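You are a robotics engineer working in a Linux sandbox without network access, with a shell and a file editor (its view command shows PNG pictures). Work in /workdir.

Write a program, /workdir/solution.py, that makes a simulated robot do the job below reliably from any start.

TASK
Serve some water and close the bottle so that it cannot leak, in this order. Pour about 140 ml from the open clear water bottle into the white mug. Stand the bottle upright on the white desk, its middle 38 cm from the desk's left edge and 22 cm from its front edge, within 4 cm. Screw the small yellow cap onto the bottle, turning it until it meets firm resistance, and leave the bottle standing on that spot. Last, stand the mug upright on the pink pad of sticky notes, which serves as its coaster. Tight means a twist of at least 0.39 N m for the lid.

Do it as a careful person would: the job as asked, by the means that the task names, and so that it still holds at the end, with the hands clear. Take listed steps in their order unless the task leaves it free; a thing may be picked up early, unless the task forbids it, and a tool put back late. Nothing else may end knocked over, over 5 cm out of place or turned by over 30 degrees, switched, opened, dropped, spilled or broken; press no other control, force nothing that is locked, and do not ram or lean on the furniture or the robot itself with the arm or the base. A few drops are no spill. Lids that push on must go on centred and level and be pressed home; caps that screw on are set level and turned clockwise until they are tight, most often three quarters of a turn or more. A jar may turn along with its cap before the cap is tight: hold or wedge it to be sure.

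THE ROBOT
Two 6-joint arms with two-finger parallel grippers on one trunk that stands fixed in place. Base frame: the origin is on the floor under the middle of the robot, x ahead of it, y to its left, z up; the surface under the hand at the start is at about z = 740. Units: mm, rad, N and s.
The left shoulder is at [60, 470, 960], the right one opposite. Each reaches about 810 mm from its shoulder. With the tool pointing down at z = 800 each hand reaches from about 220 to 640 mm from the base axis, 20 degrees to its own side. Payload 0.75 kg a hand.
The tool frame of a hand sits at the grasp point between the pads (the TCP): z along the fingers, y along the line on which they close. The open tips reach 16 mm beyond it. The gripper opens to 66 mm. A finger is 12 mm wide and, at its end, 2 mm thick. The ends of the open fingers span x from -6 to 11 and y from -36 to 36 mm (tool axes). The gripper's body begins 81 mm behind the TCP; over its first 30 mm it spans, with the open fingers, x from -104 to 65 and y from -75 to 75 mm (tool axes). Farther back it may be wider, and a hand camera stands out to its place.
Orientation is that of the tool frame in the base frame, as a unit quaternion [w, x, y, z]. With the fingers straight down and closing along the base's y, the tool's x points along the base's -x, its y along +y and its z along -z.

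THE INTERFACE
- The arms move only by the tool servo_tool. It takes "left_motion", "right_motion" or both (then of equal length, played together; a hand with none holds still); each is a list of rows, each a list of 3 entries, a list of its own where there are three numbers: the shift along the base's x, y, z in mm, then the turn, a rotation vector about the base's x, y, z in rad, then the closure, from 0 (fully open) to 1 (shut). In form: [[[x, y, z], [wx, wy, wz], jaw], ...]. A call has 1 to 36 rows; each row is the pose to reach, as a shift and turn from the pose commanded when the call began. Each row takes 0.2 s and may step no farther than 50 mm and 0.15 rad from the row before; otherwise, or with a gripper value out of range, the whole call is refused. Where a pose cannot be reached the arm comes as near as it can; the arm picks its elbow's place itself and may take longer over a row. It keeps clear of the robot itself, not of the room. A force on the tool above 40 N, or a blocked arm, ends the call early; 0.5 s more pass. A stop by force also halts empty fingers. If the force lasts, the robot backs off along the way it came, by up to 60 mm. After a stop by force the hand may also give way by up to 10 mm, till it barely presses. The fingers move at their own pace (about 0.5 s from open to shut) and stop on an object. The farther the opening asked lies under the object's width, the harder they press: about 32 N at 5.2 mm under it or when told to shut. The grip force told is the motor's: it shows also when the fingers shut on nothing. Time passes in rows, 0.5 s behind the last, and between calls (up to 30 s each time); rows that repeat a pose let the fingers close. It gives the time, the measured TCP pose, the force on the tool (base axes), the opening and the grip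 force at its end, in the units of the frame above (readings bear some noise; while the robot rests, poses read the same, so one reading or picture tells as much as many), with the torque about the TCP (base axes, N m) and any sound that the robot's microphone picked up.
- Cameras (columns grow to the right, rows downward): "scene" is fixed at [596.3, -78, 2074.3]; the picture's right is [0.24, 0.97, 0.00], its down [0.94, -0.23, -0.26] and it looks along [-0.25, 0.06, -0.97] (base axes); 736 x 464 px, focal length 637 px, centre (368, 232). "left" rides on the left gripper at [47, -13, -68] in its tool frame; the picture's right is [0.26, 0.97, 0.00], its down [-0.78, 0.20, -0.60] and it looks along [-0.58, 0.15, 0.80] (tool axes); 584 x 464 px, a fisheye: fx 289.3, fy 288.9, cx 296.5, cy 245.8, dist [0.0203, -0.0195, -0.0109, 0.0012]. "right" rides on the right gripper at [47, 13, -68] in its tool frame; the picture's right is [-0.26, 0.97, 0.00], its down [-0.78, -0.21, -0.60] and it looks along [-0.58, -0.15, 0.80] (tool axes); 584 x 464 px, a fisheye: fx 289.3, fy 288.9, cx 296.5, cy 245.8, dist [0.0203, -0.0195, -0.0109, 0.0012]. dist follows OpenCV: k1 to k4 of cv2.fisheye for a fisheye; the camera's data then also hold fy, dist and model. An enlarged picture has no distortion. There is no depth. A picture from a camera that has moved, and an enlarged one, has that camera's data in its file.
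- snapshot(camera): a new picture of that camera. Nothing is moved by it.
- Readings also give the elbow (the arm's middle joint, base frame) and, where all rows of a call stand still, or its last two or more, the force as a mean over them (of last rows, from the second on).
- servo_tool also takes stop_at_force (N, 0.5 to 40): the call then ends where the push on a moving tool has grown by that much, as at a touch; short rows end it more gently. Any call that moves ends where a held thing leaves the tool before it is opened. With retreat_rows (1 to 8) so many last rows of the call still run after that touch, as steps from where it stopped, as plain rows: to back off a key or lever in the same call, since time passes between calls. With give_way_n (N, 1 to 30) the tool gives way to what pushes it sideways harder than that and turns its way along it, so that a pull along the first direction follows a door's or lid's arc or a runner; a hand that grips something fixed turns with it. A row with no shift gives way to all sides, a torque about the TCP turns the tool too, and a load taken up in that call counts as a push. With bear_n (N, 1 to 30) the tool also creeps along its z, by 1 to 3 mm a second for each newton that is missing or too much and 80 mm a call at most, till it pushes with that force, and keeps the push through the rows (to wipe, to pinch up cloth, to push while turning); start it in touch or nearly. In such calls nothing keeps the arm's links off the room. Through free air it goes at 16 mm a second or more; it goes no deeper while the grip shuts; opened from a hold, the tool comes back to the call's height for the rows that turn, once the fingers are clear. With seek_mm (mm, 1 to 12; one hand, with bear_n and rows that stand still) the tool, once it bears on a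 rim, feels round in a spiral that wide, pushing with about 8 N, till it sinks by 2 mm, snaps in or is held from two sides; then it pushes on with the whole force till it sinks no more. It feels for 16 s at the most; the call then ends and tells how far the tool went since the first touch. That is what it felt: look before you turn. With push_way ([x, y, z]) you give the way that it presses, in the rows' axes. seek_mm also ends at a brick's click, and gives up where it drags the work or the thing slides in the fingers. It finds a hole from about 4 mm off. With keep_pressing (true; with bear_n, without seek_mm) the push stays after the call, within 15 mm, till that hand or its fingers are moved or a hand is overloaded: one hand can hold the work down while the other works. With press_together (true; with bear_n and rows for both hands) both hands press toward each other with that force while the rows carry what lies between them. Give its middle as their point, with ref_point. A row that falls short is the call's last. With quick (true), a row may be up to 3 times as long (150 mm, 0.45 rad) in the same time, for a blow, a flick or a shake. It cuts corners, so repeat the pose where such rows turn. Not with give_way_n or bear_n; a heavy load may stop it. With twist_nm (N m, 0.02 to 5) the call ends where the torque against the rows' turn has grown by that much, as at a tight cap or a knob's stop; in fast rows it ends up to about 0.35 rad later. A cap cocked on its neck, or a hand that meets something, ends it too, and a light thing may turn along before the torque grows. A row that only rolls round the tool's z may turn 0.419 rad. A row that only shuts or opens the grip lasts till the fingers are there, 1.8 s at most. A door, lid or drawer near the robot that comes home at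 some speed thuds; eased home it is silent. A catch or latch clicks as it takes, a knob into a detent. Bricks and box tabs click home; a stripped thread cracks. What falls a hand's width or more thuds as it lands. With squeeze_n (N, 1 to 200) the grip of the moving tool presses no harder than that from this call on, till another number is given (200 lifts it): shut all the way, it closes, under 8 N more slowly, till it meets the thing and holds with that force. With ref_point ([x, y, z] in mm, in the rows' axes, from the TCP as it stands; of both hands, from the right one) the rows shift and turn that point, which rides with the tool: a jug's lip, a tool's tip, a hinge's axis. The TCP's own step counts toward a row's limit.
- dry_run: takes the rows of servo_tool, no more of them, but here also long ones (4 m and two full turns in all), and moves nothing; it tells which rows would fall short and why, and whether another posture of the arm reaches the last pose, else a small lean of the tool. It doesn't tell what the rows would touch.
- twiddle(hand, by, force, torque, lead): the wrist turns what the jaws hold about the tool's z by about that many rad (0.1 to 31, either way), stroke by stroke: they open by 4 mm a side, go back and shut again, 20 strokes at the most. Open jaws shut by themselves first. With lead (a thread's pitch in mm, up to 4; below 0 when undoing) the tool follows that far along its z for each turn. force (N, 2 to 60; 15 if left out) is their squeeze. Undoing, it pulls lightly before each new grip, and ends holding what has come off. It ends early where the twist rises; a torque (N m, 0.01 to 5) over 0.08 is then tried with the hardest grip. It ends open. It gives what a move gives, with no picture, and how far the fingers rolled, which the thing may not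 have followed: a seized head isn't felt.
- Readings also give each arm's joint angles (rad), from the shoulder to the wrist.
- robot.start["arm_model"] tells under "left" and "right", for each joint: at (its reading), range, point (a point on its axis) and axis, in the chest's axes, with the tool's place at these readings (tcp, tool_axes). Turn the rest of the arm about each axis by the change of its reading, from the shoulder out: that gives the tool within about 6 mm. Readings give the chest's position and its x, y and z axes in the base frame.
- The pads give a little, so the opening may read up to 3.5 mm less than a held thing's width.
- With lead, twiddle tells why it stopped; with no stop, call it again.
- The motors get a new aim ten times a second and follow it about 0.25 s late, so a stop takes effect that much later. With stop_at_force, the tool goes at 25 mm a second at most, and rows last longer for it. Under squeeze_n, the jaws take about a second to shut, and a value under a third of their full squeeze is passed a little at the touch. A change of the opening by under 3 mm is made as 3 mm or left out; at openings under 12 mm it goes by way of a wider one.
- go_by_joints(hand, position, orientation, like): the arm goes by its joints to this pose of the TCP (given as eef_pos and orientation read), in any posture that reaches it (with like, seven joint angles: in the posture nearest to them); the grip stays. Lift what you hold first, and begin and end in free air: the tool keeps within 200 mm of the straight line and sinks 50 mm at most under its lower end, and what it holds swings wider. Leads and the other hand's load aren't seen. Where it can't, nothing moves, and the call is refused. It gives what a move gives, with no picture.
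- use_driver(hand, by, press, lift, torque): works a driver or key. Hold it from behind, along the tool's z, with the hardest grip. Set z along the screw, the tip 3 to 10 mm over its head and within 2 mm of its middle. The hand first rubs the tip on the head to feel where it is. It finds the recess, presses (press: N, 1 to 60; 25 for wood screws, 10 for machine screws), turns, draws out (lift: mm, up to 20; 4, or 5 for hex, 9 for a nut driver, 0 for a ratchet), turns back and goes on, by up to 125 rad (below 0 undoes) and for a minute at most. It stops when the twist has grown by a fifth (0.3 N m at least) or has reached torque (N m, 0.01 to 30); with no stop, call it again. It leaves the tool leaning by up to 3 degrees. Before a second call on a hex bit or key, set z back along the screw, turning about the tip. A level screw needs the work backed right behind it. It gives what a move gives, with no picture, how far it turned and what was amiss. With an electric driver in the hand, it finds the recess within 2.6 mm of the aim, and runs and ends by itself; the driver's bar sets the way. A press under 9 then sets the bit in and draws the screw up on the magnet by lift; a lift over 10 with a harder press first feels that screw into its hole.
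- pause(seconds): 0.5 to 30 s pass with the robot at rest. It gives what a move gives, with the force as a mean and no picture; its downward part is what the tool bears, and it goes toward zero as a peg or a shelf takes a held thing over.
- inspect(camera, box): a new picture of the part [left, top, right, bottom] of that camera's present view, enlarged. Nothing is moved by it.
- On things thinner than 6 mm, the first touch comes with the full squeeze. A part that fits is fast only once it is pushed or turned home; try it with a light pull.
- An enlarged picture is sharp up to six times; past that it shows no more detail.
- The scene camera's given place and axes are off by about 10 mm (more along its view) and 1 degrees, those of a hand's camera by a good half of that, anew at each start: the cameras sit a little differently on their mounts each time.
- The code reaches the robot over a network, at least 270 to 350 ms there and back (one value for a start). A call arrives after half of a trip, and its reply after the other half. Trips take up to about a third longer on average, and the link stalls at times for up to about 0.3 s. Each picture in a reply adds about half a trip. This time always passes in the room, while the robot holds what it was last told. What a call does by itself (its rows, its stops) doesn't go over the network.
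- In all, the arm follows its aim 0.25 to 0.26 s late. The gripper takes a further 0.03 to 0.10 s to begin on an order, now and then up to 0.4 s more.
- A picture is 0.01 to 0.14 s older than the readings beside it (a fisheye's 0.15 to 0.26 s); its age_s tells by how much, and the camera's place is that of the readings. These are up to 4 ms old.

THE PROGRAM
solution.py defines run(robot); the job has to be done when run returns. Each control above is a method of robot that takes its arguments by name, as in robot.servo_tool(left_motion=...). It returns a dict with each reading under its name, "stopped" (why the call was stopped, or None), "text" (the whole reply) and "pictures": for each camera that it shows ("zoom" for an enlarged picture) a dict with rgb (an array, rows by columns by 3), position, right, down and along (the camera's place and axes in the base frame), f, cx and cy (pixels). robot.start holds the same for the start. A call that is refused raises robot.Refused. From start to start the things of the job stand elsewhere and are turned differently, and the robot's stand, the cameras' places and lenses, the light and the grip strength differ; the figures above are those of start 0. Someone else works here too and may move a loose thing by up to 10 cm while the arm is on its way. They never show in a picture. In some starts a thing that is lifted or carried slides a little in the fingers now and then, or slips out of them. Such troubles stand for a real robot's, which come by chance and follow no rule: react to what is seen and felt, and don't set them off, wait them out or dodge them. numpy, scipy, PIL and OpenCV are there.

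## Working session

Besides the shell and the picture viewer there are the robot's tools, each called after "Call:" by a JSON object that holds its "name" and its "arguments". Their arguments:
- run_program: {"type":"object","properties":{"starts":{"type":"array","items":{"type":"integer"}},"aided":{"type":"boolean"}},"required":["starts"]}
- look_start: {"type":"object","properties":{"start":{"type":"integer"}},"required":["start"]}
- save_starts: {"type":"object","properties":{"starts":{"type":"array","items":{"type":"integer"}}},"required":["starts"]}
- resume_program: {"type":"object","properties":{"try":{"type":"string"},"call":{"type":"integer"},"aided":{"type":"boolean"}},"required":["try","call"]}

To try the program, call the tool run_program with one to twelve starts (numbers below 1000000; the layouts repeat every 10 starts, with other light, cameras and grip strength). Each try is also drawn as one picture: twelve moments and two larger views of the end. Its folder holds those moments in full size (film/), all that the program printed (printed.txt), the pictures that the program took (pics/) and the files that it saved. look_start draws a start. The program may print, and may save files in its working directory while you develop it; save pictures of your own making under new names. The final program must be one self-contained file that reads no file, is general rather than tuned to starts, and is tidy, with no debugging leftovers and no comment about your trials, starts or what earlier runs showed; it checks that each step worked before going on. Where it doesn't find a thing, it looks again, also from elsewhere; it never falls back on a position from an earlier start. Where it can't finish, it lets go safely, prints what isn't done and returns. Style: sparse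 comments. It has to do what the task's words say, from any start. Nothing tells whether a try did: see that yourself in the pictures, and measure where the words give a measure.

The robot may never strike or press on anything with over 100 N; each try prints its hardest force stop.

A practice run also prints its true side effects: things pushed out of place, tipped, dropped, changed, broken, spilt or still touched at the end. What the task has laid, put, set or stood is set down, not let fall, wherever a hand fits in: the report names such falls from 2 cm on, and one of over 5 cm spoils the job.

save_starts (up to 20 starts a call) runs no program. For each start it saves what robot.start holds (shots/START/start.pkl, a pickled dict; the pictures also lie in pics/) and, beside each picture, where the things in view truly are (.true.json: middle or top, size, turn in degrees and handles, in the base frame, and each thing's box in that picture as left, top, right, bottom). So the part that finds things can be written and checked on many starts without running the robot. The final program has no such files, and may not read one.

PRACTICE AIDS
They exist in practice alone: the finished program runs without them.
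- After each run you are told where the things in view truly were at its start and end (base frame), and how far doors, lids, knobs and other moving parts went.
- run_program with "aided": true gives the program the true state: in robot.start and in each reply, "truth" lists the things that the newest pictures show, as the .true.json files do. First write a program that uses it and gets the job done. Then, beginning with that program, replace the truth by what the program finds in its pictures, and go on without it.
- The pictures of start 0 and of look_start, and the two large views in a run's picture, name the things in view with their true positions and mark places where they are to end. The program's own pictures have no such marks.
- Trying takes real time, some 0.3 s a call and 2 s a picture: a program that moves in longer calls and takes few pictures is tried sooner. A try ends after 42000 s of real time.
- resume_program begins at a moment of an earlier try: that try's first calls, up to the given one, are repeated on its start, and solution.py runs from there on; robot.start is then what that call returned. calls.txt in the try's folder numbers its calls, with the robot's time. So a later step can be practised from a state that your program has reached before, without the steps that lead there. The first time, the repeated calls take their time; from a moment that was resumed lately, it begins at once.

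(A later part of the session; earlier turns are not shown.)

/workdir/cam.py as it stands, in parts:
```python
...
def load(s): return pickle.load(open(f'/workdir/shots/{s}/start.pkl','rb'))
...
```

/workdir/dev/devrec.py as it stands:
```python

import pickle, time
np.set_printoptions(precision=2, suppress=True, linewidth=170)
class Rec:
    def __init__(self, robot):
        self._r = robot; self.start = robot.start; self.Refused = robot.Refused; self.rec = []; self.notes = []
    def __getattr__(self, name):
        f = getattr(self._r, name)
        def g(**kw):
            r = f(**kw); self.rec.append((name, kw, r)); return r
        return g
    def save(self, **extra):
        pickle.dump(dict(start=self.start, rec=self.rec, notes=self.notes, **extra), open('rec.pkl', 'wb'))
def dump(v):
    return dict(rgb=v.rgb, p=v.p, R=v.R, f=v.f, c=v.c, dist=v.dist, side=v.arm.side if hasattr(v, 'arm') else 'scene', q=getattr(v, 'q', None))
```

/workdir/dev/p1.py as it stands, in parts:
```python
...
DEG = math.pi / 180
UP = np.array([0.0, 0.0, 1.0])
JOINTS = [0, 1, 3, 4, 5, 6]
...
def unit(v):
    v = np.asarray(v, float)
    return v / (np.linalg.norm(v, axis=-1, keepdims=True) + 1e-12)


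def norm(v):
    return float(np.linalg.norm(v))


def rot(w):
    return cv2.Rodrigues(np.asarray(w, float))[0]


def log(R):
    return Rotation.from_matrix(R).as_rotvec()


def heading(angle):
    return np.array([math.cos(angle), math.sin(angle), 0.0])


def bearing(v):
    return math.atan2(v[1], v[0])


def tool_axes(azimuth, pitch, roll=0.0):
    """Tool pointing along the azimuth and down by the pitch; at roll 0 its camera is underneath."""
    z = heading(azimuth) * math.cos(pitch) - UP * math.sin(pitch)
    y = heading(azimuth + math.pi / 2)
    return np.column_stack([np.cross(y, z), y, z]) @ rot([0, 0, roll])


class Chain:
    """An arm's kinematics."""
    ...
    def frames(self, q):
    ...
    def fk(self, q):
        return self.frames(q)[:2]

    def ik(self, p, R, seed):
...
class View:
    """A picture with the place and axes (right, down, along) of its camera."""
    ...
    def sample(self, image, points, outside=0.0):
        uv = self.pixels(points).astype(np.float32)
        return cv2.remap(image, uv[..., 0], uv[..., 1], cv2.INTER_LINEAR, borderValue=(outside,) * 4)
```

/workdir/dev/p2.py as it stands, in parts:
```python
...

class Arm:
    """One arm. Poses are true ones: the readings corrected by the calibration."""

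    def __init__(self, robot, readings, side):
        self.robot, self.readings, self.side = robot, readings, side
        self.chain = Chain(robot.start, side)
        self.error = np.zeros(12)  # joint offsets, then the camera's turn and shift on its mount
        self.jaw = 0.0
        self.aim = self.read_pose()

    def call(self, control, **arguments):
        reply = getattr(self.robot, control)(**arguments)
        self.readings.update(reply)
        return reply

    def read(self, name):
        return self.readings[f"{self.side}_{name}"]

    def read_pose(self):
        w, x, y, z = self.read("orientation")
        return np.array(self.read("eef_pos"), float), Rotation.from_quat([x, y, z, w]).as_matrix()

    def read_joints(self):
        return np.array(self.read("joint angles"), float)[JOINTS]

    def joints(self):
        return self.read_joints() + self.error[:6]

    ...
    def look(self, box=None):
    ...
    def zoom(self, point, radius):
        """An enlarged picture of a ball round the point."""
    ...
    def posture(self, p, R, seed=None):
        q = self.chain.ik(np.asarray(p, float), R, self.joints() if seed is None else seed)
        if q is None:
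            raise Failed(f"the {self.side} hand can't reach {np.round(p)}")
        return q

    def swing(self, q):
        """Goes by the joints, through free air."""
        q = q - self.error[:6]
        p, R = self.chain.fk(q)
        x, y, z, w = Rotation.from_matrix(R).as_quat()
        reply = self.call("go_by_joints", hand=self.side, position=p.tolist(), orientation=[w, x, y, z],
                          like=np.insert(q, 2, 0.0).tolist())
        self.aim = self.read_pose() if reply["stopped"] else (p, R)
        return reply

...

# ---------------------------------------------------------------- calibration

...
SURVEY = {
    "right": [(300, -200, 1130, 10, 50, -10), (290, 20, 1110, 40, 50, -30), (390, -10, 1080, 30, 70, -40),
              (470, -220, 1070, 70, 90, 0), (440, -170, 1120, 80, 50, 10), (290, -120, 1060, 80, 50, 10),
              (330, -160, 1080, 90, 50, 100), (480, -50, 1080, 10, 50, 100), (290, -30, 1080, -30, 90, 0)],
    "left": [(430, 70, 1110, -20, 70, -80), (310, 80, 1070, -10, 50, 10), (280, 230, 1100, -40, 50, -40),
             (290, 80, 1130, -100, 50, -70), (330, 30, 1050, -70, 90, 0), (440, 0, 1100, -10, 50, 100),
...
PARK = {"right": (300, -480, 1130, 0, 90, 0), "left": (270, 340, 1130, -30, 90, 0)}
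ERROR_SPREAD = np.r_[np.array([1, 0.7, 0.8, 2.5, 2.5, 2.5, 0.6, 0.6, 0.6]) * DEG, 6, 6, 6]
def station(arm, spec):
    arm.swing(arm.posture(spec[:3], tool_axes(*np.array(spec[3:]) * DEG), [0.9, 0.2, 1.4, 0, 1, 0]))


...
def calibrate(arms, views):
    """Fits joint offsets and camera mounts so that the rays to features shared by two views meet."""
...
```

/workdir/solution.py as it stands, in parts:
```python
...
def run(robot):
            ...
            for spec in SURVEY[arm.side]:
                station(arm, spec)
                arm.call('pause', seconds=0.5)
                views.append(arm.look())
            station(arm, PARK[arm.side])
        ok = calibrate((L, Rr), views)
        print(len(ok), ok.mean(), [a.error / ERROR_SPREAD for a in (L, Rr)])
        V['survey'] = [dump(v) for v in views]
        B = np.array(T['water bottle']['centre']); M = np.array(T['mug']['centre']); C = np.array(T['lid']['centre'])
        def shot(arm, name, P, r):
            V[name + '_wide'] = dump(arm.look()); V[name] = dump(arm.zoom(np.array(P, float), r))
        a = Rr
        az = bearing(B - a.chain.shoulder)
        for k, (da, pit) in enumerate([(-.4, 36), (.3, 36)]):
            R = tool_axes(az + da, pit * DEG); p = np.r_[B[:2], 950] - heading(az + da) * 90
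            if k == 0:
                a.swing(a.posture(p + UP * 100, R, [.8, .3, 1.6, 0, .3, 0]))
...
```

```bash
cd /workdir; cat > dev/jl.py <<'E'
import sys,pickle; sys.path.insert(0,'/workdir/dev')
from p1 import *
np.set_printoptions(precision=2, suppress=True, linewidth=190)
d=pickle.load(open(f'/workdir/runs/{sys.argv[1]}/rec.pkl','rb')); lo,hi=int(sys.argv[2]),int(sys.argv[3])
C={s:Chain(d['start'],s) for s in ('left','right')}; aim={}; t0=0
def pose(r,s):
    w,x,y,z=r[s+'_orientation']; return np.array(r[s+'_eef_pos']),Rotation.from_quat([x,y,z,w]).as_matrix()
for s in C: aim[s]=pose(d['start'],s)
for i,(n,k,r) in enumerate(d['rec']):
    s=None
    if n=='go_by_joints':
        s=k['hand']; w,x,y,z=k['orientation']; aim[s]=(np.array(k['position']),Rotation.from_quat([x,y,z,w]).as_matrix())
    elif n=='servo_tool':
        s='left' if 'left_motion' in k else 'right'; row=k[s+'_motion'][-1]; aim[s]=(aim[s][0]+row[0],rot(row[1])@aim[s][1])
        if r['stopped']: aim[s]=pose(r,s)
    if s and lo<=i+1<=hi:
        q=np.array(r[s+'_joint angles'])[JOINTS]; qa=C[s].ik(*aim[s],q)
        print(i+1,n[:5],len(k.get(s+'_motion',[])),round(r['time']-t0,1),'q',np.degrees(q),'lag',None if qa is None else np.degrees(qa-q),'mm',aim[s][0]-pose(r,s)[0],'F',r[s+'_contact_force'],r['stopped'] or '',[l for l in r['text'].split('\n') if not l.startswith(('left','right_','chest','time'))])
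    t0=r.get('time',t0)
E
python3 dev/jl.py 005_start0 50 90; python3 - <<'E'
import pickle,cv2,numpy as np
d=pickle.load(open('/workdir/runs/005_start0/rec.pkl','rb'));V=d['V']
e=pickle.load(open('/workdir/runs/005_start6/rec.pkl','rb'))['V']
ims=[V['bot0'],V['neck0'],V['cap'],e['bot0'],e['neck0'],V['neck1']]
ims=[i['rgb'][::-1,::-1] for i in ims]
cv2.imwrite('/tmp/a.png',np.vstack([np.hstack(ims[:3]),np.hstack(ims[3:])])[...,::-1])
E
```

```text
51 go_by 0 2.4 q [ 49.68 -14.09 113.5    9.63  43.6  -65.09] lag [ 0.28 -1.65  0.26 -0.18 -0.77  0.36] mm [-1.7  0.5 11.2] F [8.8, -8.7, 3.8]  []
54 go_by 0 2.3 q [ 18.39   5.1   85.89  32.6   66.52 -28.99] lag [-0.32 -0.18 -0.67  0.86  0.05 -0.15] mm [ 2.  -0.3  7.3] F [-13.4, 3.0, -7.1]  []
57 go_by 0 2.4 q [ 31.51 -18.51  96.72   0.4  102.5    1.32] lag [ 0.27 -1.25  0.09 -0.4   0.49  0.42] mm [-4.5  3.3  5.5] F [9.5, -3.6, 5.9]  []
58 go_by 0 6.8 q [ 52.6   18.28  84.22 -46.98  38.39  60.5 ] lag [ 0.16 -0.25 -0.67 -0.42 -0.5   0.43] mm [0.23 4.06 8.92] F [-10.0, -13.6, -1.8]  []
59 servo 4 2.0 q [ 52.71  24.92  93.51 -66.52  28.71  84.63] lag [ 0.05 -0.42  0.14 -0.2  -0.22 -0.07] mm [-0.58  0.16  2.76] F [-1.1, 0.1, 4.7]  ["right joints allow a turn about the tool's z of: [1.571, -4.538]"]
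60 servo 1 1.1 q [ 52.71  24.92  93.62 -66.52  28.48  84.4 ] lag [ 0.06 -0.78  0.2  -0.35 -0.17  0.04] mm [-0.97  0.5   6.82] F [2.3, 3.0, 4.6]  ["right joints allow a turn about the tool's z of: [1.571, -4.538]"]
61 servo 1 1.3 q [ 52.71  24.92  93.79 -66.69  28.42  84.28] lag [ 0.15 -1.17  0.03 -0.33 -0.01  0.28] mm [-0.86  0.84 11.58] F [4.1, 6.4, 2.1]  ["right joints allow a turn about the tool's z of: [1.571, -4.538]"]
62 servo 1 1.1 q [ 52.71  24.92  93.91 -66.92  28.3   84.51] lag [ 0.2  -1.56 -0.2  -0.1   0.23  0.22] mm [-0.55  1.28 16.64] F [6.3, 7.4, -0.8]  ["right joints allow a turn about the tool's z of: [1.571, -4.538]"]
63 servo 1 1.2 q [ 52.71  24.92  93.91 -66.18  28.3   84.22] lag [ 0.19 -1.95 -0.46 -0.34  0.32  0.31] mm [ 0.47  2.13 22.41] F [6.5, 8.5, -3.2]  ["right joints allow a turn about the tool's z of: [1.571, -4.538]"]
68 servo 6 4.0 q [ 41.08  22.52  99.98 -25.5    5.79  25.5 ] lag [ -11.01   -0.16   -2.74   91.29   15.27 -107.74] mm [ 23.81 -29.4   18.16] F [11.3, 14.9, -6.2]  ["right hand out of reach, approached as far as the arm can: row 4 (row 4: the arm can't take that pose from this posture; short by 11.0 mm and 0.087 rad)", "right joints allow a turn about the tool's z of: [2.793, -3.491]"]
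69 servo 3 1.1 q [ 40.22  22.4  100.1   -7.1    5.39   6.02] lag [ -19.66    4.43  -13.45   70.56   38.61 -100.05] mm [ 46.32 -56.41  35.93] F [12.5, 11.8, -5.3]  ["right hand out of reach, approached as far as the arm can: row 1 (row 1: the arm can't take that pose from this posture; short by 12.0 mm and 0.087 rad)", "right joints allow a turn about the tool's z of: [3.142, -3.316]"]
70 servo 3 1.2 q [ 39.71  22.29 100.1    6.19   5.21  -8.42] lag [-25.58  12.71 -30.58  52.81  60.1  -90.68] mm [ 67.82 -82.41  52.99] F [12.0, 9.8, -5.3]  ["right hand out of reach, approached as far as the arm can: row 1 (row 1: the arm can't take that pose from this posture; short by 11.0 mm and 0.07 rad)", "right joints allow a turn about the tool's z of: [3.316, -2.967]"]
71 servo 3 1.7 q [ 30.02  21.77  97.8   68.01  21.2  -83.31] lag [-19.95  26.68 -55.95 -11.71  66.1  -15.47] mm [ 69.53 -82.01  49.65] F [-3.6, -0.9, -5.6]  ["right joints allow a turn about the tool's z of: [4.538, -1.571]"]
72 servo 1 1.0 q [ 29.91  21.77  97.57  68.53  21.31 -85.31] lag [-19.7   26.98 -55.98 -12.84  65.58 -14.51] mm [ 69.54 -81.92  44.02] F [-7.0, -3.6, -2.3]  ["right joints allow a turn about the tool's z of: [4.538, -1.571]"]
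77 servo 7 5.0 q [ 58.38  24.29  77.69 -50.08  50.19  72.99] lag [ -28.55   -9.2     9.76   92.71  -19.23 -129.04] mm [ 65.59 -80.02  33.86] F [-9.2, -15.9, -2.9]  ["right joints allow a turn about the tool's z of: [1.745, -4.189]"]
78 go_by 0 2.1 q [54.77 12.09 85.31 -1.09 82.39 -0.29] lag [-0.12 -2.43  0.17  0.22  0.07 -0.42] mm [-1.65 -2.69 16.64] F [10.1, 15.9, 1.6]  []
79 servo 7 2.3 q [ 54.72  22.4  105.42  -1.09  50.02  -0.57] lag [-0.07  0.34 -0.19  0.22 -0.39 -0.13] mm [ 1.11  1.24 -1.65] F [1.2, 2.5, 6.4]  ["right joints allow a turn about the tool's z of: [2.967, -2.967]"]
80 servo 1 1.1 q [ 54.72  22.98 105.42  -1.09  49.79  -0.57] lag [-0.2   0.1  -0.37  0.5  -0.52 -0.33] mm [2.42 2.98 1.1 ] F [-2.4, -3.2, 5.4]  ["right joints allow a turn about the tool's z of: [2.967, -2.967]"]
81 servo 1 1.1 q [ 54.6   22.98 105.42  -0.57  49.5   -0.92] lag [-0.12 -0.14 -0.6   0.06 -0.26  0.04] mm [3.73 3.92 4.17] F [-5.6, -5.3, 3.0]  ["right joints allow a turn about the tool's z of: [2.967, -2.967]"]
82 servo 1 1.1 q [ 54.49  22.98 105.31  -0.52  49.5   -0.97] lag [ 0.05 -0.43 -0.7  -0.33 -0.1   0.3 ] mm [4.24 4.95 6.82] F [-7.0, -10.0, -0.1]  ["right joints allow a turn about the tool's z of: [2.967, -2.967]"]
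83 servo 1 1.1 q [ 54.49  22.98 105.31  -0.97  49.5   -0.8 ] lag [ 0.19 -0.73 -0.8  -0.2  -0.04  0.44] mm [3.85 6.6  9.58] F [-0.1, -2.5, -0.9]  ["right joints allow a turn about the tool's z of: [2.967, -2.967]"]
86 servo 8 3.6 q [54.72 11.8  80.9  -0.92 88.01 -0.57] lag [-0.04 -2.2  -1.09 -0.01  0.41 -0.1 ] mm [-0.19 -0.63 21.5 ] F [0.7, 1.8, -7.6]  ["right joints allow a turn about the tool's z of: [2.967, -2.967]"]
87 go_by 0 2.2 q [ -1.49 -19.6   97.98  -0.92 100.21  -2.98] lag [-0.23 -1.41  0.04  0.04  0.38 -0.14] mm [-5.41 -0.73  5.99] F [13.2, 0.8, 7.1]  []
```

View /tmp/a.png

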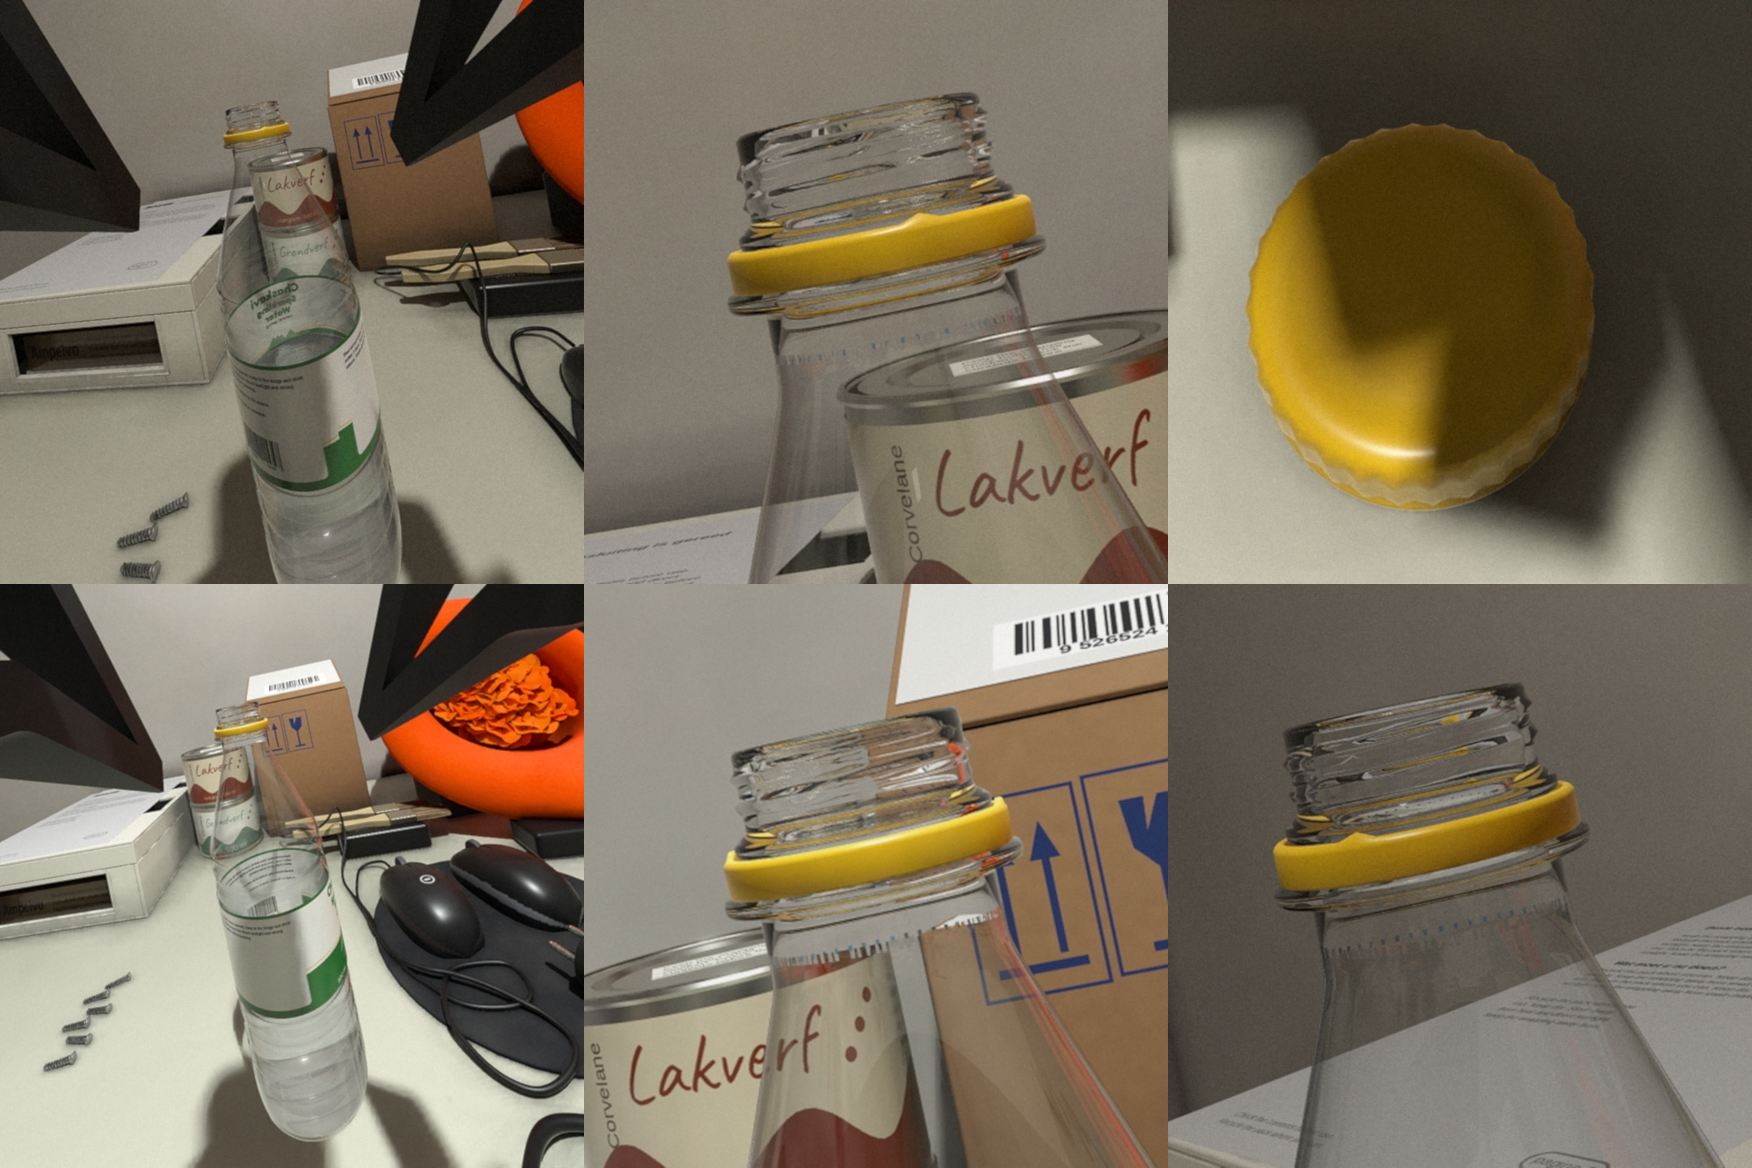

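```bash
cd /workdir; cat > dev/lag.py <<'E'
import sys,pickle; sys.path.insert(0,'/workdir/dev')
from p1 import *
np.set_printoptions(precision=3, suppress=True, linewidth=190)
def grav(c,q):
    p,R,ax,pt=c.frames(q)
    t=np.zeros(6)
    for x,m,n in [((pt[1]+pt[2])/2,0.8,2),((pt[2]+pt[4])/2,0.75,3),(pt[4]+R[:,2]*70,0.85,6)]:
        t[:n]+=np.einsum('ij,ij->i',ax[:n],np.cross(x-pt[:n],[0,0,-9.8*m]))/1000
    return t
for run in ['004_start0','004_start13','004_start25']:
    start,rec=pickle.load(open(f'/workdir/runs/{run}/rec.pkl','rb'))
    for s in ('right','left'):
        c=Chain(start,s); q0=np.array(start[s+'_joint angles'])[JOINTS]; rows=[]
        for n,k,r in rec:
            if n=='go_by_joints' and k['hand']==s:
                w,x,y,z=k['orientation']; q=np.array(r[s+'_joint angles'])[JOINTS]
                qa=c.ik(np.array(k['position']),Rotation.from_quat([x,y,z,w]).as_matrix(),q)
                rows.append((np.degrees(qa-q),np.degrees(q-q0),grav(c,q))); q0=q
        L,Dq,G=map(np.array,zip(*rows)); print(run,s)
        for j in range(6):
            ok=abs(Dq[:,j])>3; sg=np.sign(Dq[ok,j]); g=G[ok,j]
            A=np.c_[sg,g,sg*abs(g)] if j in (1,2,3,4) else sg[:,None]
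            x=np.linalg.lstsq(A,L[ok,j],rcond=None)[0]; print('   j',j+1,x,'sd %.3f'%np.std(A@x-L[ok,j]),'g %.2f %.2f'%(g.min(),g.max()),end=' |' if j%3<2 else '\n')
E
python3 dev/lag.py
cat > dev/vw.py <<'E'
import sys,pickle; sys.path.insert(0,'/workdir/dev')
from p1 import *
np.set_printoptions(precision=2, suppress=True, linewidth=190)
def mk(d):
    v=View.__new__(View); v.__dict__.update(d); return v
def loadrun(r): return pickle.load(open(f'/workdir/runs/{r}/rec.pkl','rb'))
def sheet(ims,cols,path='/tmp/a.png'):
    h=max(i.shape[0] for i in ims); w=max(i.shape[1] for i in ims); rows=-(-len(ims)//cols)
    W=np.zeros((rows*h,cols*w,3),np.uint8)
    for k,i in enumerate(ims):
        if i.ndim==2: i=np.dstack([i]*3)
        W[k//cols*h:k//cols*h+i.shape[0],k%cols*w:k%cols*w+i.shape[1]]=np.clip(i,0,255)
    cv2.imwrite(path,W[...,::-1])
def elev(v,B,z0,z1,half,res,grid=10):
    n=unit(np.r_[(np.array(B)-v.p)[:2],0]); r=np.cross(n,UP)
    u=np.arange(-half,half,res); z=np.arange(z1,z0,-res)
    P=np.r_[B[:2],0]+u[None,:,None]*r+z[:,None,None]*UP
    im=v.sample(v.rgb,P).copy(); o=im.copy()
    for zz in range(int(z0//grid*grid),int(z1),grid):
        y=int(round((z1-zz)/res)); cv2.line(im,(0,y),(im.shape[1],y),(0,0,255)); cv2.putText(o,str(zz),(0,y),0,.4,(255,255,0))
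    for uu in range(-int(half//grid*grid),int(half),grid):
        x=int(round((uu+half)/res)); cv2.line(im,(x,0),(x,im.shape[0]),(255,0,0) if uu==0 else (0,0,255))
    return cv2.addWeighted(im,.3,o,.7,0)
E
cd dev; python3 -c "
from vw import *
V=loadrun('005_start0')['V'];W=loadrun('005_start6')['V']
B=np.array([574,-49,0.]);C=np.array([503,-165,0.])
sheet([elev(mk(V['bot0']),B,730,960,45,.25),elev(mk(V['bot1']),B,730,960,45,.25),elev(mk(W['bot0']),C,730,960,45,.25),np.vstack([elev(mk(V['neck0']),B,915,960,24,.125,5),elev(mk(V['neck1']),B,915,960,24,.125,5)])],4)
print(V['bot0']['p'],V['bot1']['p'])
"
```

```text
004_start0 right
   j 1 [0.23] sd 0.084 g 0.00 0.00 |   j 2 [ 0.894 -0.204  0.047] sd 0.144 g 3.28 7.93 |   j 3 [ 0.974 -0.093 -0.141] sd 0.218 g 3.32 3.99
   j 4 [ 0.173 -1.738 -0.383] sd 0.117 g -0.31 0.30 |   j 5 [ 0.25  -0.593 -0.066] sd 0.190 g -0.03 0.43 |   j 6 [0.265] sd 0.168 g -0.00 0.00
004_start0 left
   j 1 [0.204] sd 0.072 g 0.00 0.00 |   j 2 [ 0.676 -0.195  0.06 ] sd 0.160 g 1.75 8.85 |   j 3 [ 0.574 -0.088 -0.023] sd 0.217 g 3.32 3.91
   j 4 [ 0.162 -0.156  1.053] sd 0.152 g -0.34 0.21 |   j 5 [ 0.325 -0.793 -0.115] sd 0.203 g -0.02 0.33 |   j 6 [0.315] sd 0.137 g -0.00 0.00
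004_start13 right
   j 1 [0.209] sd 0.090 g 0.00 0.00 |   j 2 [ 0.482 -0.204  0.092] sd 0.099 g 3.25 7.93 |   j 3 [ 0.123 -0.083  0.095] sd 0.179 g 3.32 3.99
   j 4 [ 0.143 -0.435  0.492] sd 0.179 g -0.31 0.30 |   j 5 [ 0.333 -0.518  0.326] sd 0.161 g -0.03 0.43 |   j 6 [0.249] sd 0.255 g -0.00 0.00
004_start13 left
   j 1 [0.162] sd 0.069 g 0.00 0.00 |   j 2 [ 0.82  -0.195  0.049] sd 0.118 g 1.76 8.84 |   j 3 [ 1.79  -0.076 -0.347] sd 0.191 g 3.32 3.91
   j 4 [0.128 1.013 2.258] sd 0.107 g -0.34 0.21 |   j 5 [ 0.24  -0.823  0.091] sd 0.175 g -0.02 0.33 |   j 6 [0.321] sd 0.129 g -0.00 0.00
004_start25 right
   j 1 [0.173] sd 0.083 g 0.00 0.00 |   j 2 [ 0.647 -0.187  0.068] sd 0.134 g 3.24 7.90 |   j 3 [ 2.17  -0.107 -0.425] sd 0.226 g 3.33 3.99
   j 4 [ 0.126 -0.959  0.108] sd 0.179 g -0.31 0.30 |   j 5 [ 0.439 -0.656 -0.68 ] sd 0.169 g -0.03 0.43 |   j 6 [0.255] sd 0.241 g -0.00 0.00
004_start25 left
   j 1 [0.225] sd 0.080 g 0.00 0.00 |   j 2 [ 0.819 -0.189  0.048] sd 0.139 g 1.75 8.84 |   j 3 [ 1.058 -0.104 -0.116] sd 0.188 g 3.32 3.91
   j 4 [ 0.158 -0.651  0.07 ] sd 0.162 g -0.34 0.21 |   j 5 [ 0.365 -0.326  0.218] sd 0.206 g -0.02 0.33 |   j 6 [0.218] sd 0.173 g -0.00 0.00
[416.8  -87.96 948.6 ] [ 479.44 -179.21  958.05]
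```

View /tmp/a.png

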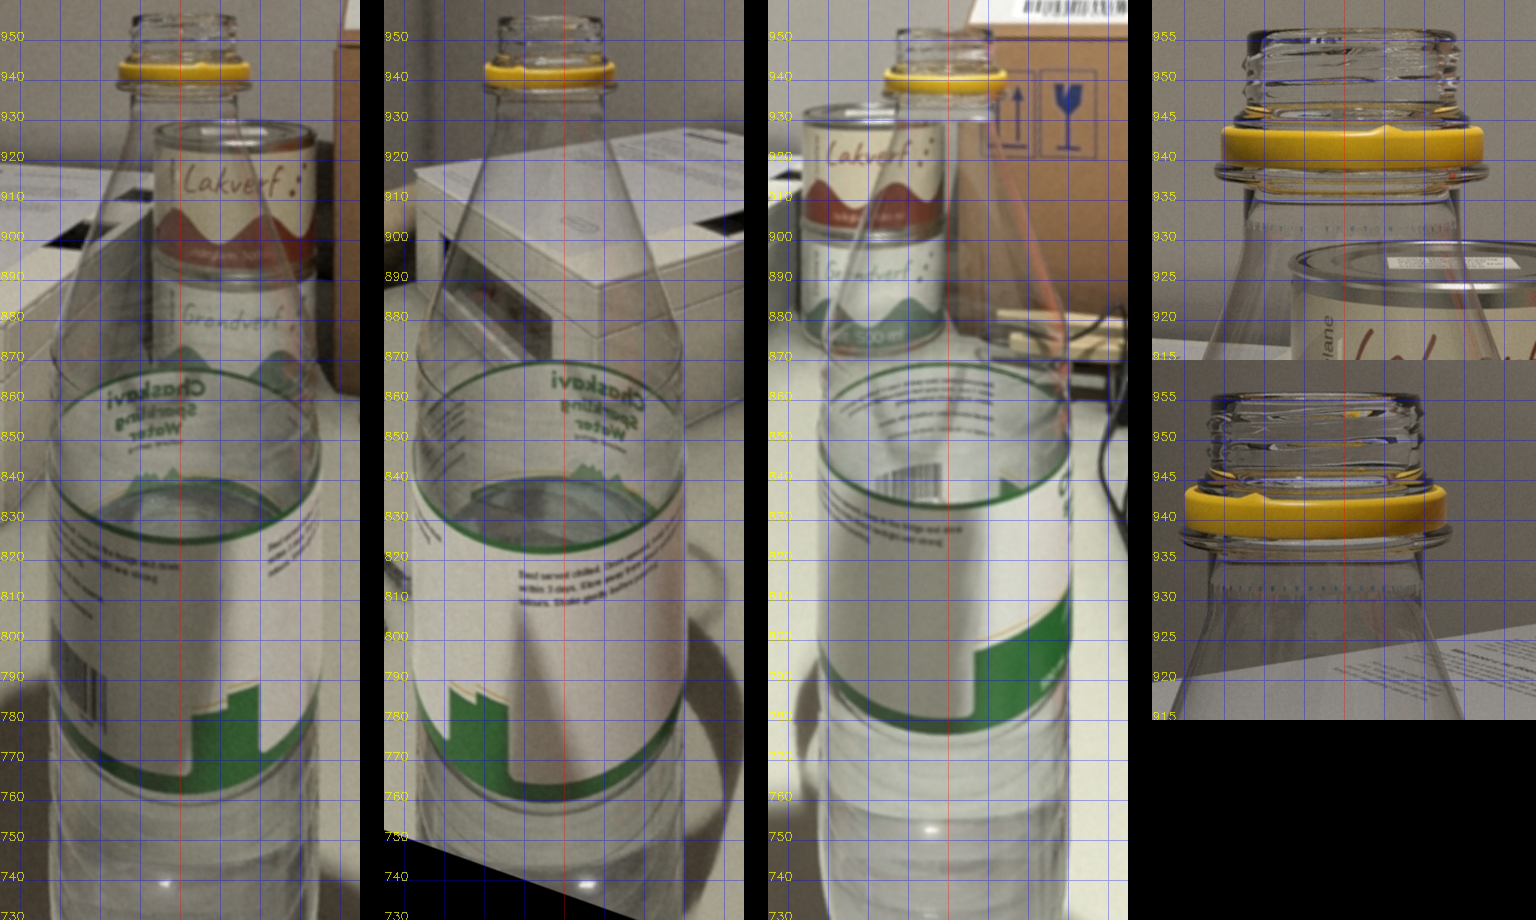

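```bash
cd /workdir; python3 - <<'E'
s=open('dev/p2.py').read()
a=s.index('    def swing(self, q):'); b=s.index('# ---------------------------------------------------------------- calibration')
new='''    def friction(self, q):
        """Middle and half width of the band within which a joint's aim may lie without moving it."""
        p, R, axes, points = self.chain.frames(q)
        torque = np.zeros(6)
        for place, mass, n in (((points[1] + points[2]) / 2, 0.8, 2), ((points[2] + points[4]) / 2, 0.75, 3),
                               (points[4] + R[:, 2] * 70, 0.85, 6), (p, self.load, 6)):
            torque[:n] += (axes[:n] * np.cross(place - points[:n], -0.0098 * mass * UP)).sum(1)
        return SAG * torque + self.trim, self.band + BAND_PER_NM * np.abs(torque)

    def swing(self, q):
        """Goes by the joints, through free air."""
        before, q = self.read_joints(), q - self.error[:6]
        middle, half = self.friction(q)
        q = np.clip(q + middle + half * np.sign(q - before), self.chain.low, self.chain.high)
        p, R = self.chain.fk(q)
        x, y, z, w = Rotation.from_matrix(R).as_quat()
        reply = self.call("go_by_joints", hand=self.side, position=p.tolist(), orientation=[w, x, y, z],
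                          like=np.insert(q, 2, 0.0).tolist())
        self.aim = self.read_pose() if reply["stopped"] else (p, R)
        return reply

    def send(self, aims, **options):
        """Plays poses, given as they would be read; ends at a stop."""
        for first in range(0, len(aims), 36):
            part = aims[first:first + 36]
            rows = [[(p - self.aim[0]).tolist(), log(R @ self.aim[1].T).tolist(), self.jaw] for p, R in part]
            reply = self.call("servo_tool", **{f"{self.side}_motion": rows}, **options)
            self.aim = self.read_pose() if reply["stopped"] else part[-1]
            if reply["stopped"]:
                break
        return reply

    def follow(self, poses, step=20.0, turn=0.1, **options):
        """Goes straight through the poses, with each joint's aim leading by its friction."""
        path, last = [self.joints()], self.pose()
        for p, R in poses:
            d, w = p - last[0], log(R @ last[1].T)
            n = max(1, math.ceil(norm(d) / step), math.ceil(norm(w) / turn))
            for i in range(1, n + 1):
                path.append(self.posture(last[0] + d * i / n, rot(w * i / n) @ last[1], path[-1]))
            last = p, R
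        path = np.array(path) - self.error[:6]
        way, aims, previous = np.zeros(6), [], self.aim
        for i, q in enumerate(path):
            change = path[max(i, 1)] - path[max(i, 1) - 1]
            way = np.where(np.abs(change) > 0.03 * DEG, np.sign(change), way)
            middle, half = self.friction(q)
            p, R = self.chain.fk(q + middle + way * half * (1 if i else 0.7))
            d, w = p - previous[0], log(R @ previous[1].T)
            n = max(1, math.ceil(norm(d) / 45), math.ceil(norm(w) / 0.14))
            aims += [(previous[0] + d * k / n, rot(w * k / n) @ previous[1]) for k in range(1, n + 1)]
            previous = p, R
        return self.send(aims, **options)

    def move(self, p, R=None, **options):
        return self.follow([(np.asarray(p, float), self.pose()[1] if R is None else R)], **options)

    def settle(self, p, R, within=1.0, tries=5):
        """Creeps to a pose close by, joint by joint."""
        goal = self.posture(p, R) - self.error[:6]
        extra = np.zeros(6)
        for _ in range(tries):
            if norm(self.pose()[0] - p) < within:
                break
            q = self.read_joints()
            way = np.where(np.abs(goal - q) > 0.07 * DEG, np.sign(goal - q), 0)
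            middle, half = self.friction(q)
            extra = np.where(extra * way > 0, extra, 0)
            self.send([self.chain.fk(np.where(way, goal, q) + middle + way * half * 0.85 + extra)] * 2)
            extra += np.where(way, goal - self.read_joints(), 0) + way * 0.03 * DEG
        return norm(self.pose()[0] - p)

    def grip(self, jaw, rows=3, **options):
        self.jaw = float(jaw)
        self.send([self.aim] * rows, **options)
        return self.read("grip_width")


'''
s=s[:a]+new+s[b:]
s=s.replace("        self.jaw = 0.0\n","        self.jaw, self.load = 0.0, 0.0\n        self.band, self.trim = BAND.copy(), np.zeros(6)\n")
s=s.replace('''class Arm:''','''SAG = np.array([0, -0.195, -0.09, -0.6, -0.65, 0]) * DEG  # per N m
BAND = np.array([0.2, 0.7, 0.4, 0.17, 0.27, 0.27]) * DEG
BAND_PER_NM = np.array([0, 0.06, 0.03, 0.2, 0.1, 0]) * DEG


class Arm:''')
open('dev/p2.py','w').write(s)
E
cat > dev/p3.py <<'E'


# ---------------------------------------------------------------- seeing

RING = (16.3, 5.3)  # radius and height of the yellow ring on the bottle's neck
CAP = (16.0, 12.0)


def circle(n):
    a = np.arange(n) * 2 * math.pi / n
    return np.column_stack([np.cos(a), np.sin(a), np.zeros(n)])


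def yellowness(view):
    r, g, b = cv2.split(cv2.GaussianBlur(view.rgb.astype(np.float32), (0, 0), 0.8))
    return (np.minimum(r, g) - b - 0.5 * np.maximum(0.7 * r - g, 0)) / (np.maximum(r, g) + 15)


def yellow_outline(view, near, reach):
    """Rays to the yellow patch that shows nearest to the point."""
    yellow = yellowness(view)
    pixels = np.dstack(np.meshgrid(np.arange(yellow.shape[1]), np.arange(yellow.shape[0])))
    rays = view.rays(pixels)
    off = np.linalg.norm(np.cross(rays, near - view.p), axis=2)
    if not (off < reach).any():
        return None
    level = max(0.33, 0.62 * np.percentile(yellow[off < reach], 99.5))
    labels, n = ndimage.label(cv2.morphologyEx((yellow > level).astype(np.uint8), cv2.MORPH_OPEN, np.ones((3, 3))))
    sizes = np.bincount(labels[off < reach], minlength=n + 1)[1:]
    if n == 0 or sizes.max() < 30:
        return None
    return rays[np.isin(labels, 1 + np.nonzero(sizes > 0.25 * sizes.max())[0])]


def fit_yellow(sights, guess, shape, axis=UP, spread=(100, 100, 100)):
    """Middle of a yellow cylinder whose outline fits those of the sights (view, rays), and the misfit in mm."""
    turn = Rotation.align_vectors([axis], [UP])[0].as_matrix()
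    model = np.vstack([circle(60) * shape[0] + UP * shape[1] * k for k in (-0.5, 0.5)]) @ turn.T
    gauges = []
    for view, rays in sights:
        along = unit(rays.mean(0))
        ways = circle(36) @ Rotation.align_vectors([along], [UP])[0].as_matrix().T
        gauges.append((view.p, along, ways, (rays @ ways.T / (rays @ along)[:, None]).max(0)))

    def misfit(x):
        out = []
        for p, along, ways, seen in gauges:
            d = model + x - p
            out.append(((d @ ways.T / (d @ along)[:, None]).max(0) - seen) * norm(guess - p))
        return np.concatenate(out + [(x - guess) / spread])

    fit = least_squares(misfit, guess, loss="soft_l1", f_scale=0.3)
    fit = least_squares(misfit, fit.x, loss="cauchy", f_scale=0.3)
    return fit.x, float(np.percentile(np.abs(fit.fun[:-3]), 60))
E
cd dev; cat > /tmp/t.py <<'E'
from vw import *
exec(open('p3.py').read())
V=loadrun('005_start0')['V'];W=loadrun('005_start6')['V']
for D,g,names,sh in ((V,[574,-49,939.],['neck0','neck1','bot0','bot1','bot0_wide'],RING),(W,[503,-165,939.],['neck0','bot0','bot0_wide'],RING),(V,[300,-140,746.],['cap','cap_wide'],CAP),(V,[300,-140,746.],['cap'],(15.5,11))):
    S=[]
    for n in names:
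        v=mk(D[n]); r=yellow_outline(v,np.array(g),30); S.append((v,r)); print(n,len(r),fit_yellow([(v,r)],np.array(g),sh))
    print('all',fit_yellow(S[:2],np.array(g),sh))
E
PYTHONPATH=. python3 /tmp/t.py
```

```text
Traceback (most recent call last):
  File "/tmp/t.py", line 1, in <module>
    from vw import *
  File "/workdir/dev/vw.py", line 2, in <module>
    from p1 import *
  File "/workdir/dev/p1.py", line 4, in <module>
    import cv2
ModuleNotFoundError: No module named 'cv2'
```

```bash
cd /workdir/dev; echo $PYTHONPATH; cp /tmp/t.py t.py; python3 t.py
```

```text
neck0 13175 (array([584.13, -47.83, 941.8 ]), 0.3030636865665076)
neck1 13077 (array([576.29, -38.68, 941.05]), 0.25579151495352287)
bot0 578 (array([593.36, -45.28, 941.37]), 0.32358557659233284)
bot1 613 (array([579.78, -33.45, 940.38]), 0.3354953503130051)
bot0_wide 454 (array([596.41, -44.82, 940.69]), 0.3425710131771581)
all (array([569.83, -49.98, 942.67]), 1.446796441889061)
neck0 11146 (array([ 527.67, -161.1 ,  938.12]), 0.1780220776954069)
bot0 380 (array([ 535.57, -160.05,  937.48]), 0.39824430046431814)
bot0_wide 287 (array([ 539.4 , -160.11,  936.44]), 0.47402842292230885)
all (array([ 530.72, -160.77,  937.81]), 0.40811372542377844)
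cap 94661 (array([ 295.97, -138.01,  737.88]), 0.31976195607896085)
cap_wide 3067 (array([ 296.18, -137.96,  735.43]), 0.192457491274962)
all (array([ 296.15, -138.03,  736.89]), 0.4383953882708908)
cap 94661 (array([ 295.23, -138.94,  742.81]), 0.3260471677981687)
all (array([ 295.23, -138.94,  742.81]), 0.3260471677981687)
```

```bash
cd /workdir; python3 - <<'E'
s=open('dev/p3.py').read()
a=s.index('def fit_yellow')
s=s[:a]+'''def fit_yellow(sights, guess, shape, axis=UP, spread=(30, 30, 30)):
    """Middle of a yellow cylinder whose outline fits those of the sights (view, rays), and the misfit in mm."""
    turn = Rotation.align_vectors([axis], [UP])[0].as_matrix()
    model = np.vstack([circle(60) * shape[0] + UP * shape[1] * k for k in (-0.5, 0.5)]) @ turn.T
    gauges = []
    for view, rays in sights:
        along = unit(rays.mean(0))
        ways = circle(36) @ Rotation.align_vectors([along], [UP])[0].as_matrix().T
        gauges.append((view.p, along, ways, (rays @ ways.T / (rays @ along)[:, None]).max(0)))

    def misfit(x):
        out = []
        for (p, along, ways, seen), rim in zip(gauges, x[3:]):
            d = model + x[:3] - p
            out.append(((d @ ways.T / (d @ along)[:, None]).max(0) - seen) * norm(guess - p) - rim)
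        return np.concatenate(out)

    x = np.r_[guess, np.zeros(len(sights))]
    for scale in (5.0, 1.5, 0.5, 0.5):
        weight = 1 / np.sqrt(1 + (misfit(x) / scale) ** 2) if scale < 5 else 1
        x = least_squares(lambda x: np.r_[misfit(x) * weight / 3, (x[:3] - guess) / spread, x[3:]], x).x
    return x[:3], float(np.percentile(np.abs(misfit(x)), 60))
'''
s=s.replace("RING = (16.3, 5.3)","RING = (15.7, 4.8)").replace("CAP = (16.0, 12.0)","CAP = (15.2, 11.5)")
open('dev/p3.py','w').write(s)
E
cd dev; python3 t.py; cd ..
cat > dev/e4.py <<'E'

CAMERA = {"left": (np.array([48.7, -11.5, -68.0]), unit([-0.58, 0.15, 0.80])),
          "right": (np.array([48.7, 12.3, -67.5]), unit([-0.58, -0.15, 0.80]))}

def vantage(arm, target, distance, azimuth, pitch):
    R = tool_axes(azimuth, pitch)
    place, along = CAMERA[arm.side]
    return target - R @ (place + distance * along), R

def survey(robot, L, Rr, V):
    station(L, PARK['left'])
    views = []
    for arm in (Rr, L):
        for spec in SURVEY[arm.side]:
            station(arm, spec)
            arm.call('pause', seconds=0.5)
            views.append(arm.look())
        station(arm, PARK[arm.side])
    ok = calibrate((L, Rr), views)
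    print(len(ok), ok.mean(), [a.error / ERROR_SPREAD for a in (L, Rr)])
    V['survey'] = [dump(v) for v in views]
    return views

def run(robot):
    robot = Rec(robot)
    readings = dict(robot.start)
    L, a = Arm(robot, readings, 'left'), Arm(robot, readings, 'right')
    T = {t['name']: t for t in robot.start['truth']}
    V = {}
    def rep(tag, arm, p, R):
        tr = {t['name']: t for t in readings['truth']}
        print(tag, arm.pose()[0] - p, np.degrees(log(arm.pose()[1] @ R.T)), arm.read('contact_force'), arm.read('grip_width'), readings['stopped'], [tr[n] for n in ['water bottle'] if n in tr],
              [l for l in readings['text'].split('\n') if not l.startswith(('left', 'right_', 'right j', 'chest'))])
    try:
        survey(robot, L, a, V)
        B = np.array(T['water bottle']['centre']); M = np.array(T['mug']['centre']); M[2] = 835
        ring = np.r_[B[:2], 938.]
        az = bearing(B - a.chain.shoulder) - 27 * DEG
        sights = []
        for k, pit in enumerate((80, 40)):
            p, R = vantage(a, ring, 170, az, pit * DEG)
            if k == 0:
                a.swing(a.posture(p + UP * 20, R, [.8, .3, 1.6, 0, 1, 0]))
            a.move(p, R); rep('look', a, p, R)
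            v = a.zoom(ring, 35); V[f'ring{k}'] = dump(v)
            sights.append((v, yellow_outline(v, ring, 30)))
        ring, miss = fit_yellow(sights, ring, RING); print('ring', ring, miss)
        desk = ring[2] - 198.4
        foot = np.r_[ring[:2], desk]
        R = tool_axes(az, 20 * DEG)
        p = foot + UP * 165
        a.follow([(p - heading(az) * 70, R), (p, R)]); rep('around', a, p, R)
        for i in range(3):
            a.settle(p, R, tries=1, within=0.3); rep('settle', a, p, R)
        V['around'] = dump(a.look())
        p = foot + UP * 98
        a.move(p, R, step=10); rep('down', a, p, R)
        a.settle(p, R); rep('settle', a, p, R)
        V['down'] = dump(a.look())
        a.grip(1, rows=6, squeeze_n=18); rep('grip', a, p, R)
        p, R = a.pose()
        a.load = 0.28
        lipdir = heading(az + 90 * DEG); axis = np.cross(UP, lipdir)
        lip = foot + UP * 213 + lipdir * 11
        def pose(th):
            W = rot(axis * th)
            back = 8 + 130 * max(0, 1 - th / (60 * DEG)) ** 1.5
            high = 22 + 190 * max(0, 1 - th / (85 * DEG)) ** 1.5
            return M - lipdir * back + UP * high + W @ (p - lip), W @ R
        a.move(p + UP * 90, R); rep('lift', a, p + UP * 90, R)
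        V['lift'] = dump(a.look())
        pl, Rl = vantage(L, M - UP * 20, 260, az + 215 * DEG + 40 * DEG, 90 * DEG)
        L.swing(L.posture(pl, Rl, [.8, .3, 1.6, 0, 1, 0]))
        V['mug_empty'] = dump(L.zoom(M - UP * 20, 60))
        a.follow([pose(t * DEG) for t in range(0, 66, 5)]); rep('65', a, *pose(65 * DEG))
        for t in range(68, 96, 3):
            a.follow([pose((t - k) * DEG) for k in (2, 1, 0)]); rep(str(t), a, *pose(t * DEG))
            V[f'mug{t}'] = dump(L.zoom(M - UP * 5, 60))
            a.call('pause', seconds=2); rep('  pause', a, *pose(t * DEG))
            if t in (80, 89):
                V[f'hand{t}'] = dump(a.look()); V[f'left{t}'] = dump(L.look())
        a.follow([pose(t * DEG) for t in range(90, 40, -5)])
        V['mug_full'] = dump(L.zoom(M - UP * 20, 45))
        print([t for t in readings['truth'] if t['name'] in ('mug', 'water bottle')])
    finally:
        robot.save(V=V, err={x.side: x.error for x in (L, a)})
E
cat dev/p1.py dev/p2.py dev/p3.py dev/devrec.py dev/e4.py > solution.py
```

```text
neck0 13175 (array([574.74, -49.99, 942.06]), 0.2563877305076962)
neck1 13077 (array([570.99, -46.6 , 941.9 ]), 0.24038069863399217)
bot0 578 (array([581.01, -48.25, 941.82]), 0.2528633622871112)
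bot1 613 (array([573.53, -42.56, 941.39]), 0.26968735621957235)
bot0_wide 454 (array([582.44, -48.27, 941.27]), 0.27919182449876107)
all (array([567.88, -51.45, 942.36]), 0.18557200417340491)
neck0 11146 (array([ 513.3 , -162.97,  939.17]), 0.1839730953083787)
bot0 380 (array([ 517.24, -162.62,  938.84]), 0.25212497404788786)
bot0_wide 287 (array([ 519.31, -162.77,  937.72]), 0.41503310657822495)
all (array([ 517.3 , -162.53,  938.87]), 0.23206748646778297)
cap 94661 (array([ 295.05, -139.13,  744.32]), 0.37518457862554216)
cap_wide 3067 (array([ 294.99, -139.44,  742.99]), 0.21469242634927338)
all (array([ 294.96, -139.37,  743.86]), 0.3616413054836403)
cap 94661 (array([ 295.39, -138.71,  742.41]), 0.3596816069731366)
all (array([ 295.39, -138.71,  742.41]), 0.3596816069731366)
```

Call:
{"name": "run_program", "arguments": {"starts": [0], "aided": true}}

```text
start 0: the program crashed; ended at 76 s after 57 calls; force stops 0; side effects: none; picture: runs/006_start0/film.png
truly, at the start (base frame, mm): water bottle middle [574.0, -49.0, 846.0], turned 119.0 degrees; mug middle [430.0, 32.0, 787.0], turned -179.0 degrees; white desk top top [580.0, -550.0, 740.0], turned -90.0 degrees; sticky notes middle [283.0, 219.0, 745.0], turned 142.0 degrees; wax heater lid middle [346.0, -294.0, 847.0], turned -90.0 degrees; lid middle [300.0, -140.0, 746.0], turned -90.0 degrees; wax heater middle [346.0, -294.0, 783.0], turned -90.0 degrees; heater dial middle [312.0, -382.0, 786.0], turned to 0.0 degrees (shut 0.0, open 240.0); wax heater cord middle [431.0, -308.0, 747.0]
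truly, at the end (base frame, mm): water bottle middle [574.0, -49.0, 846.0], turned 119.0 degrees; mug middle [430.0, 32.0, 787.0], turned -179.0 degrees; white desk top top [580.0, -550.0, 740.0], turned -90.0 degrees; sticky notes middle [283.0, 219.0, 745.0], turned 142.0 degrees; wax heater lid middle [346.0, -294.0, 847.0], turned -90.0 degrees; heater dial middle [312.0, -382.0, 786.0], turned to 0.0 degrees (shut 0.0, open 240.0); bag of terminals middle [397.0, -636.0, 787.0], turned -90.0 degrees; wax heater middle [346.0, -294.0, 783.0], turned -90.0 degrees; wax heater cord middle [431.0, -308.0, 747.0]
truly, parts that move: heater dial turns from 0 (shut) to 240 (open) degrees: 0 at the start, 0 to 0 on the way, 0 at the end; carton flap turns from 0 (shut) to 170 (open) degrees: 26.9 at the start, 26.9 to 26.9 on the way, 26.9 at the end
7073 0.6777887742117913 [array([ 1.48, -0.03, -0.19, -1.31,  0.21, -0.83,  0.21, -0.49,  0.22, -0.3 , -0.03,  0.33]), array([-0.68,  0.  , -0.27,  0.34,  1.03,  0.24,  2.01, -0.48,  0.1 , -1.64, -0.84,  1.36])]
Traceback (most recent call last):
  File "solution.py", line 456, in run
    a.swing(a.posture(p + UP * 20, R, [.8, .3, 1.6, 0, 1, 0]))
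            ~~~~~~~~~^^^^^^^^^^^^^^^^^^^^^^^^^^^^^^^^^^^^^^^^
  File "solution.py", line 202, in posture
    raise Failed(f"the {self.side} hand can't reach {np.round(p)}")
<run_path>.Failed: the right hand can't reach [ 511.  -49. 1017.]
```

```bash
cd /workdir; cat > dev/devrec.py <<'E'

import pickle, time
np.set_printoptions(precision=2, suppress=True, linewidth=170)
REPLAY = None
class Rec:
    def __init__(self, robot):
        self._r = robot; self.start = robot.start; self.Refused = robot.Refused; self.rec = []; self.notes = []; self.old = []
        if REPLAY:
            d = pickle.load(open(f'/workdir/runs/{REPLAY[0]}/rec.pkl', 'rb')); self.start = d['start']; self.old = d['rec'][:REPLAY[1]]
    def __getattr__(self, name):
        f = getattr(self._r, name)
        def g(**kw):
            i = len(self.rec)
            if i < len(self.old):
                assert self.old[i][0] == name, (i, name, self.old[i][0])
                self.rec.append(self.old[i]); return self.old[i][2]
            r = f(**kw); self.rec.append((name, kw, r)); return r
        return g
    def save(self, **extra):
        pickle.dump(dict(start=self.start, rec=self.rec, notes=self.notes, **extra), open('rec.pkl', 'wb'))
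def dump(v):
    return dict(rgb=v.rgb, p=v.p, R=v.R, f=v.f, c=v.c, dist=v.dist, side=v.arm.side if hasattr(v, 'arm') else 'scene', q=getattr(v, 'q', None))
E
sed -i 's/for k, pit in enumerate((80, 40)):/for k, pit in enumerate((62, 30)):/; s/vantage(a, ring, 170, az, pit \* DEG)/vantage(a, ring, (230, 150)[k], az, pit * DEG)/' dev/e4.py
cat dev/p1.py dev/p2.py dev/p3.py dev/devrec.py dev/e4.py | sed "s/^REPLAY = None/REPLAY = ('006_start0', 57)/" > solution.py
```

```text
(no output)
```

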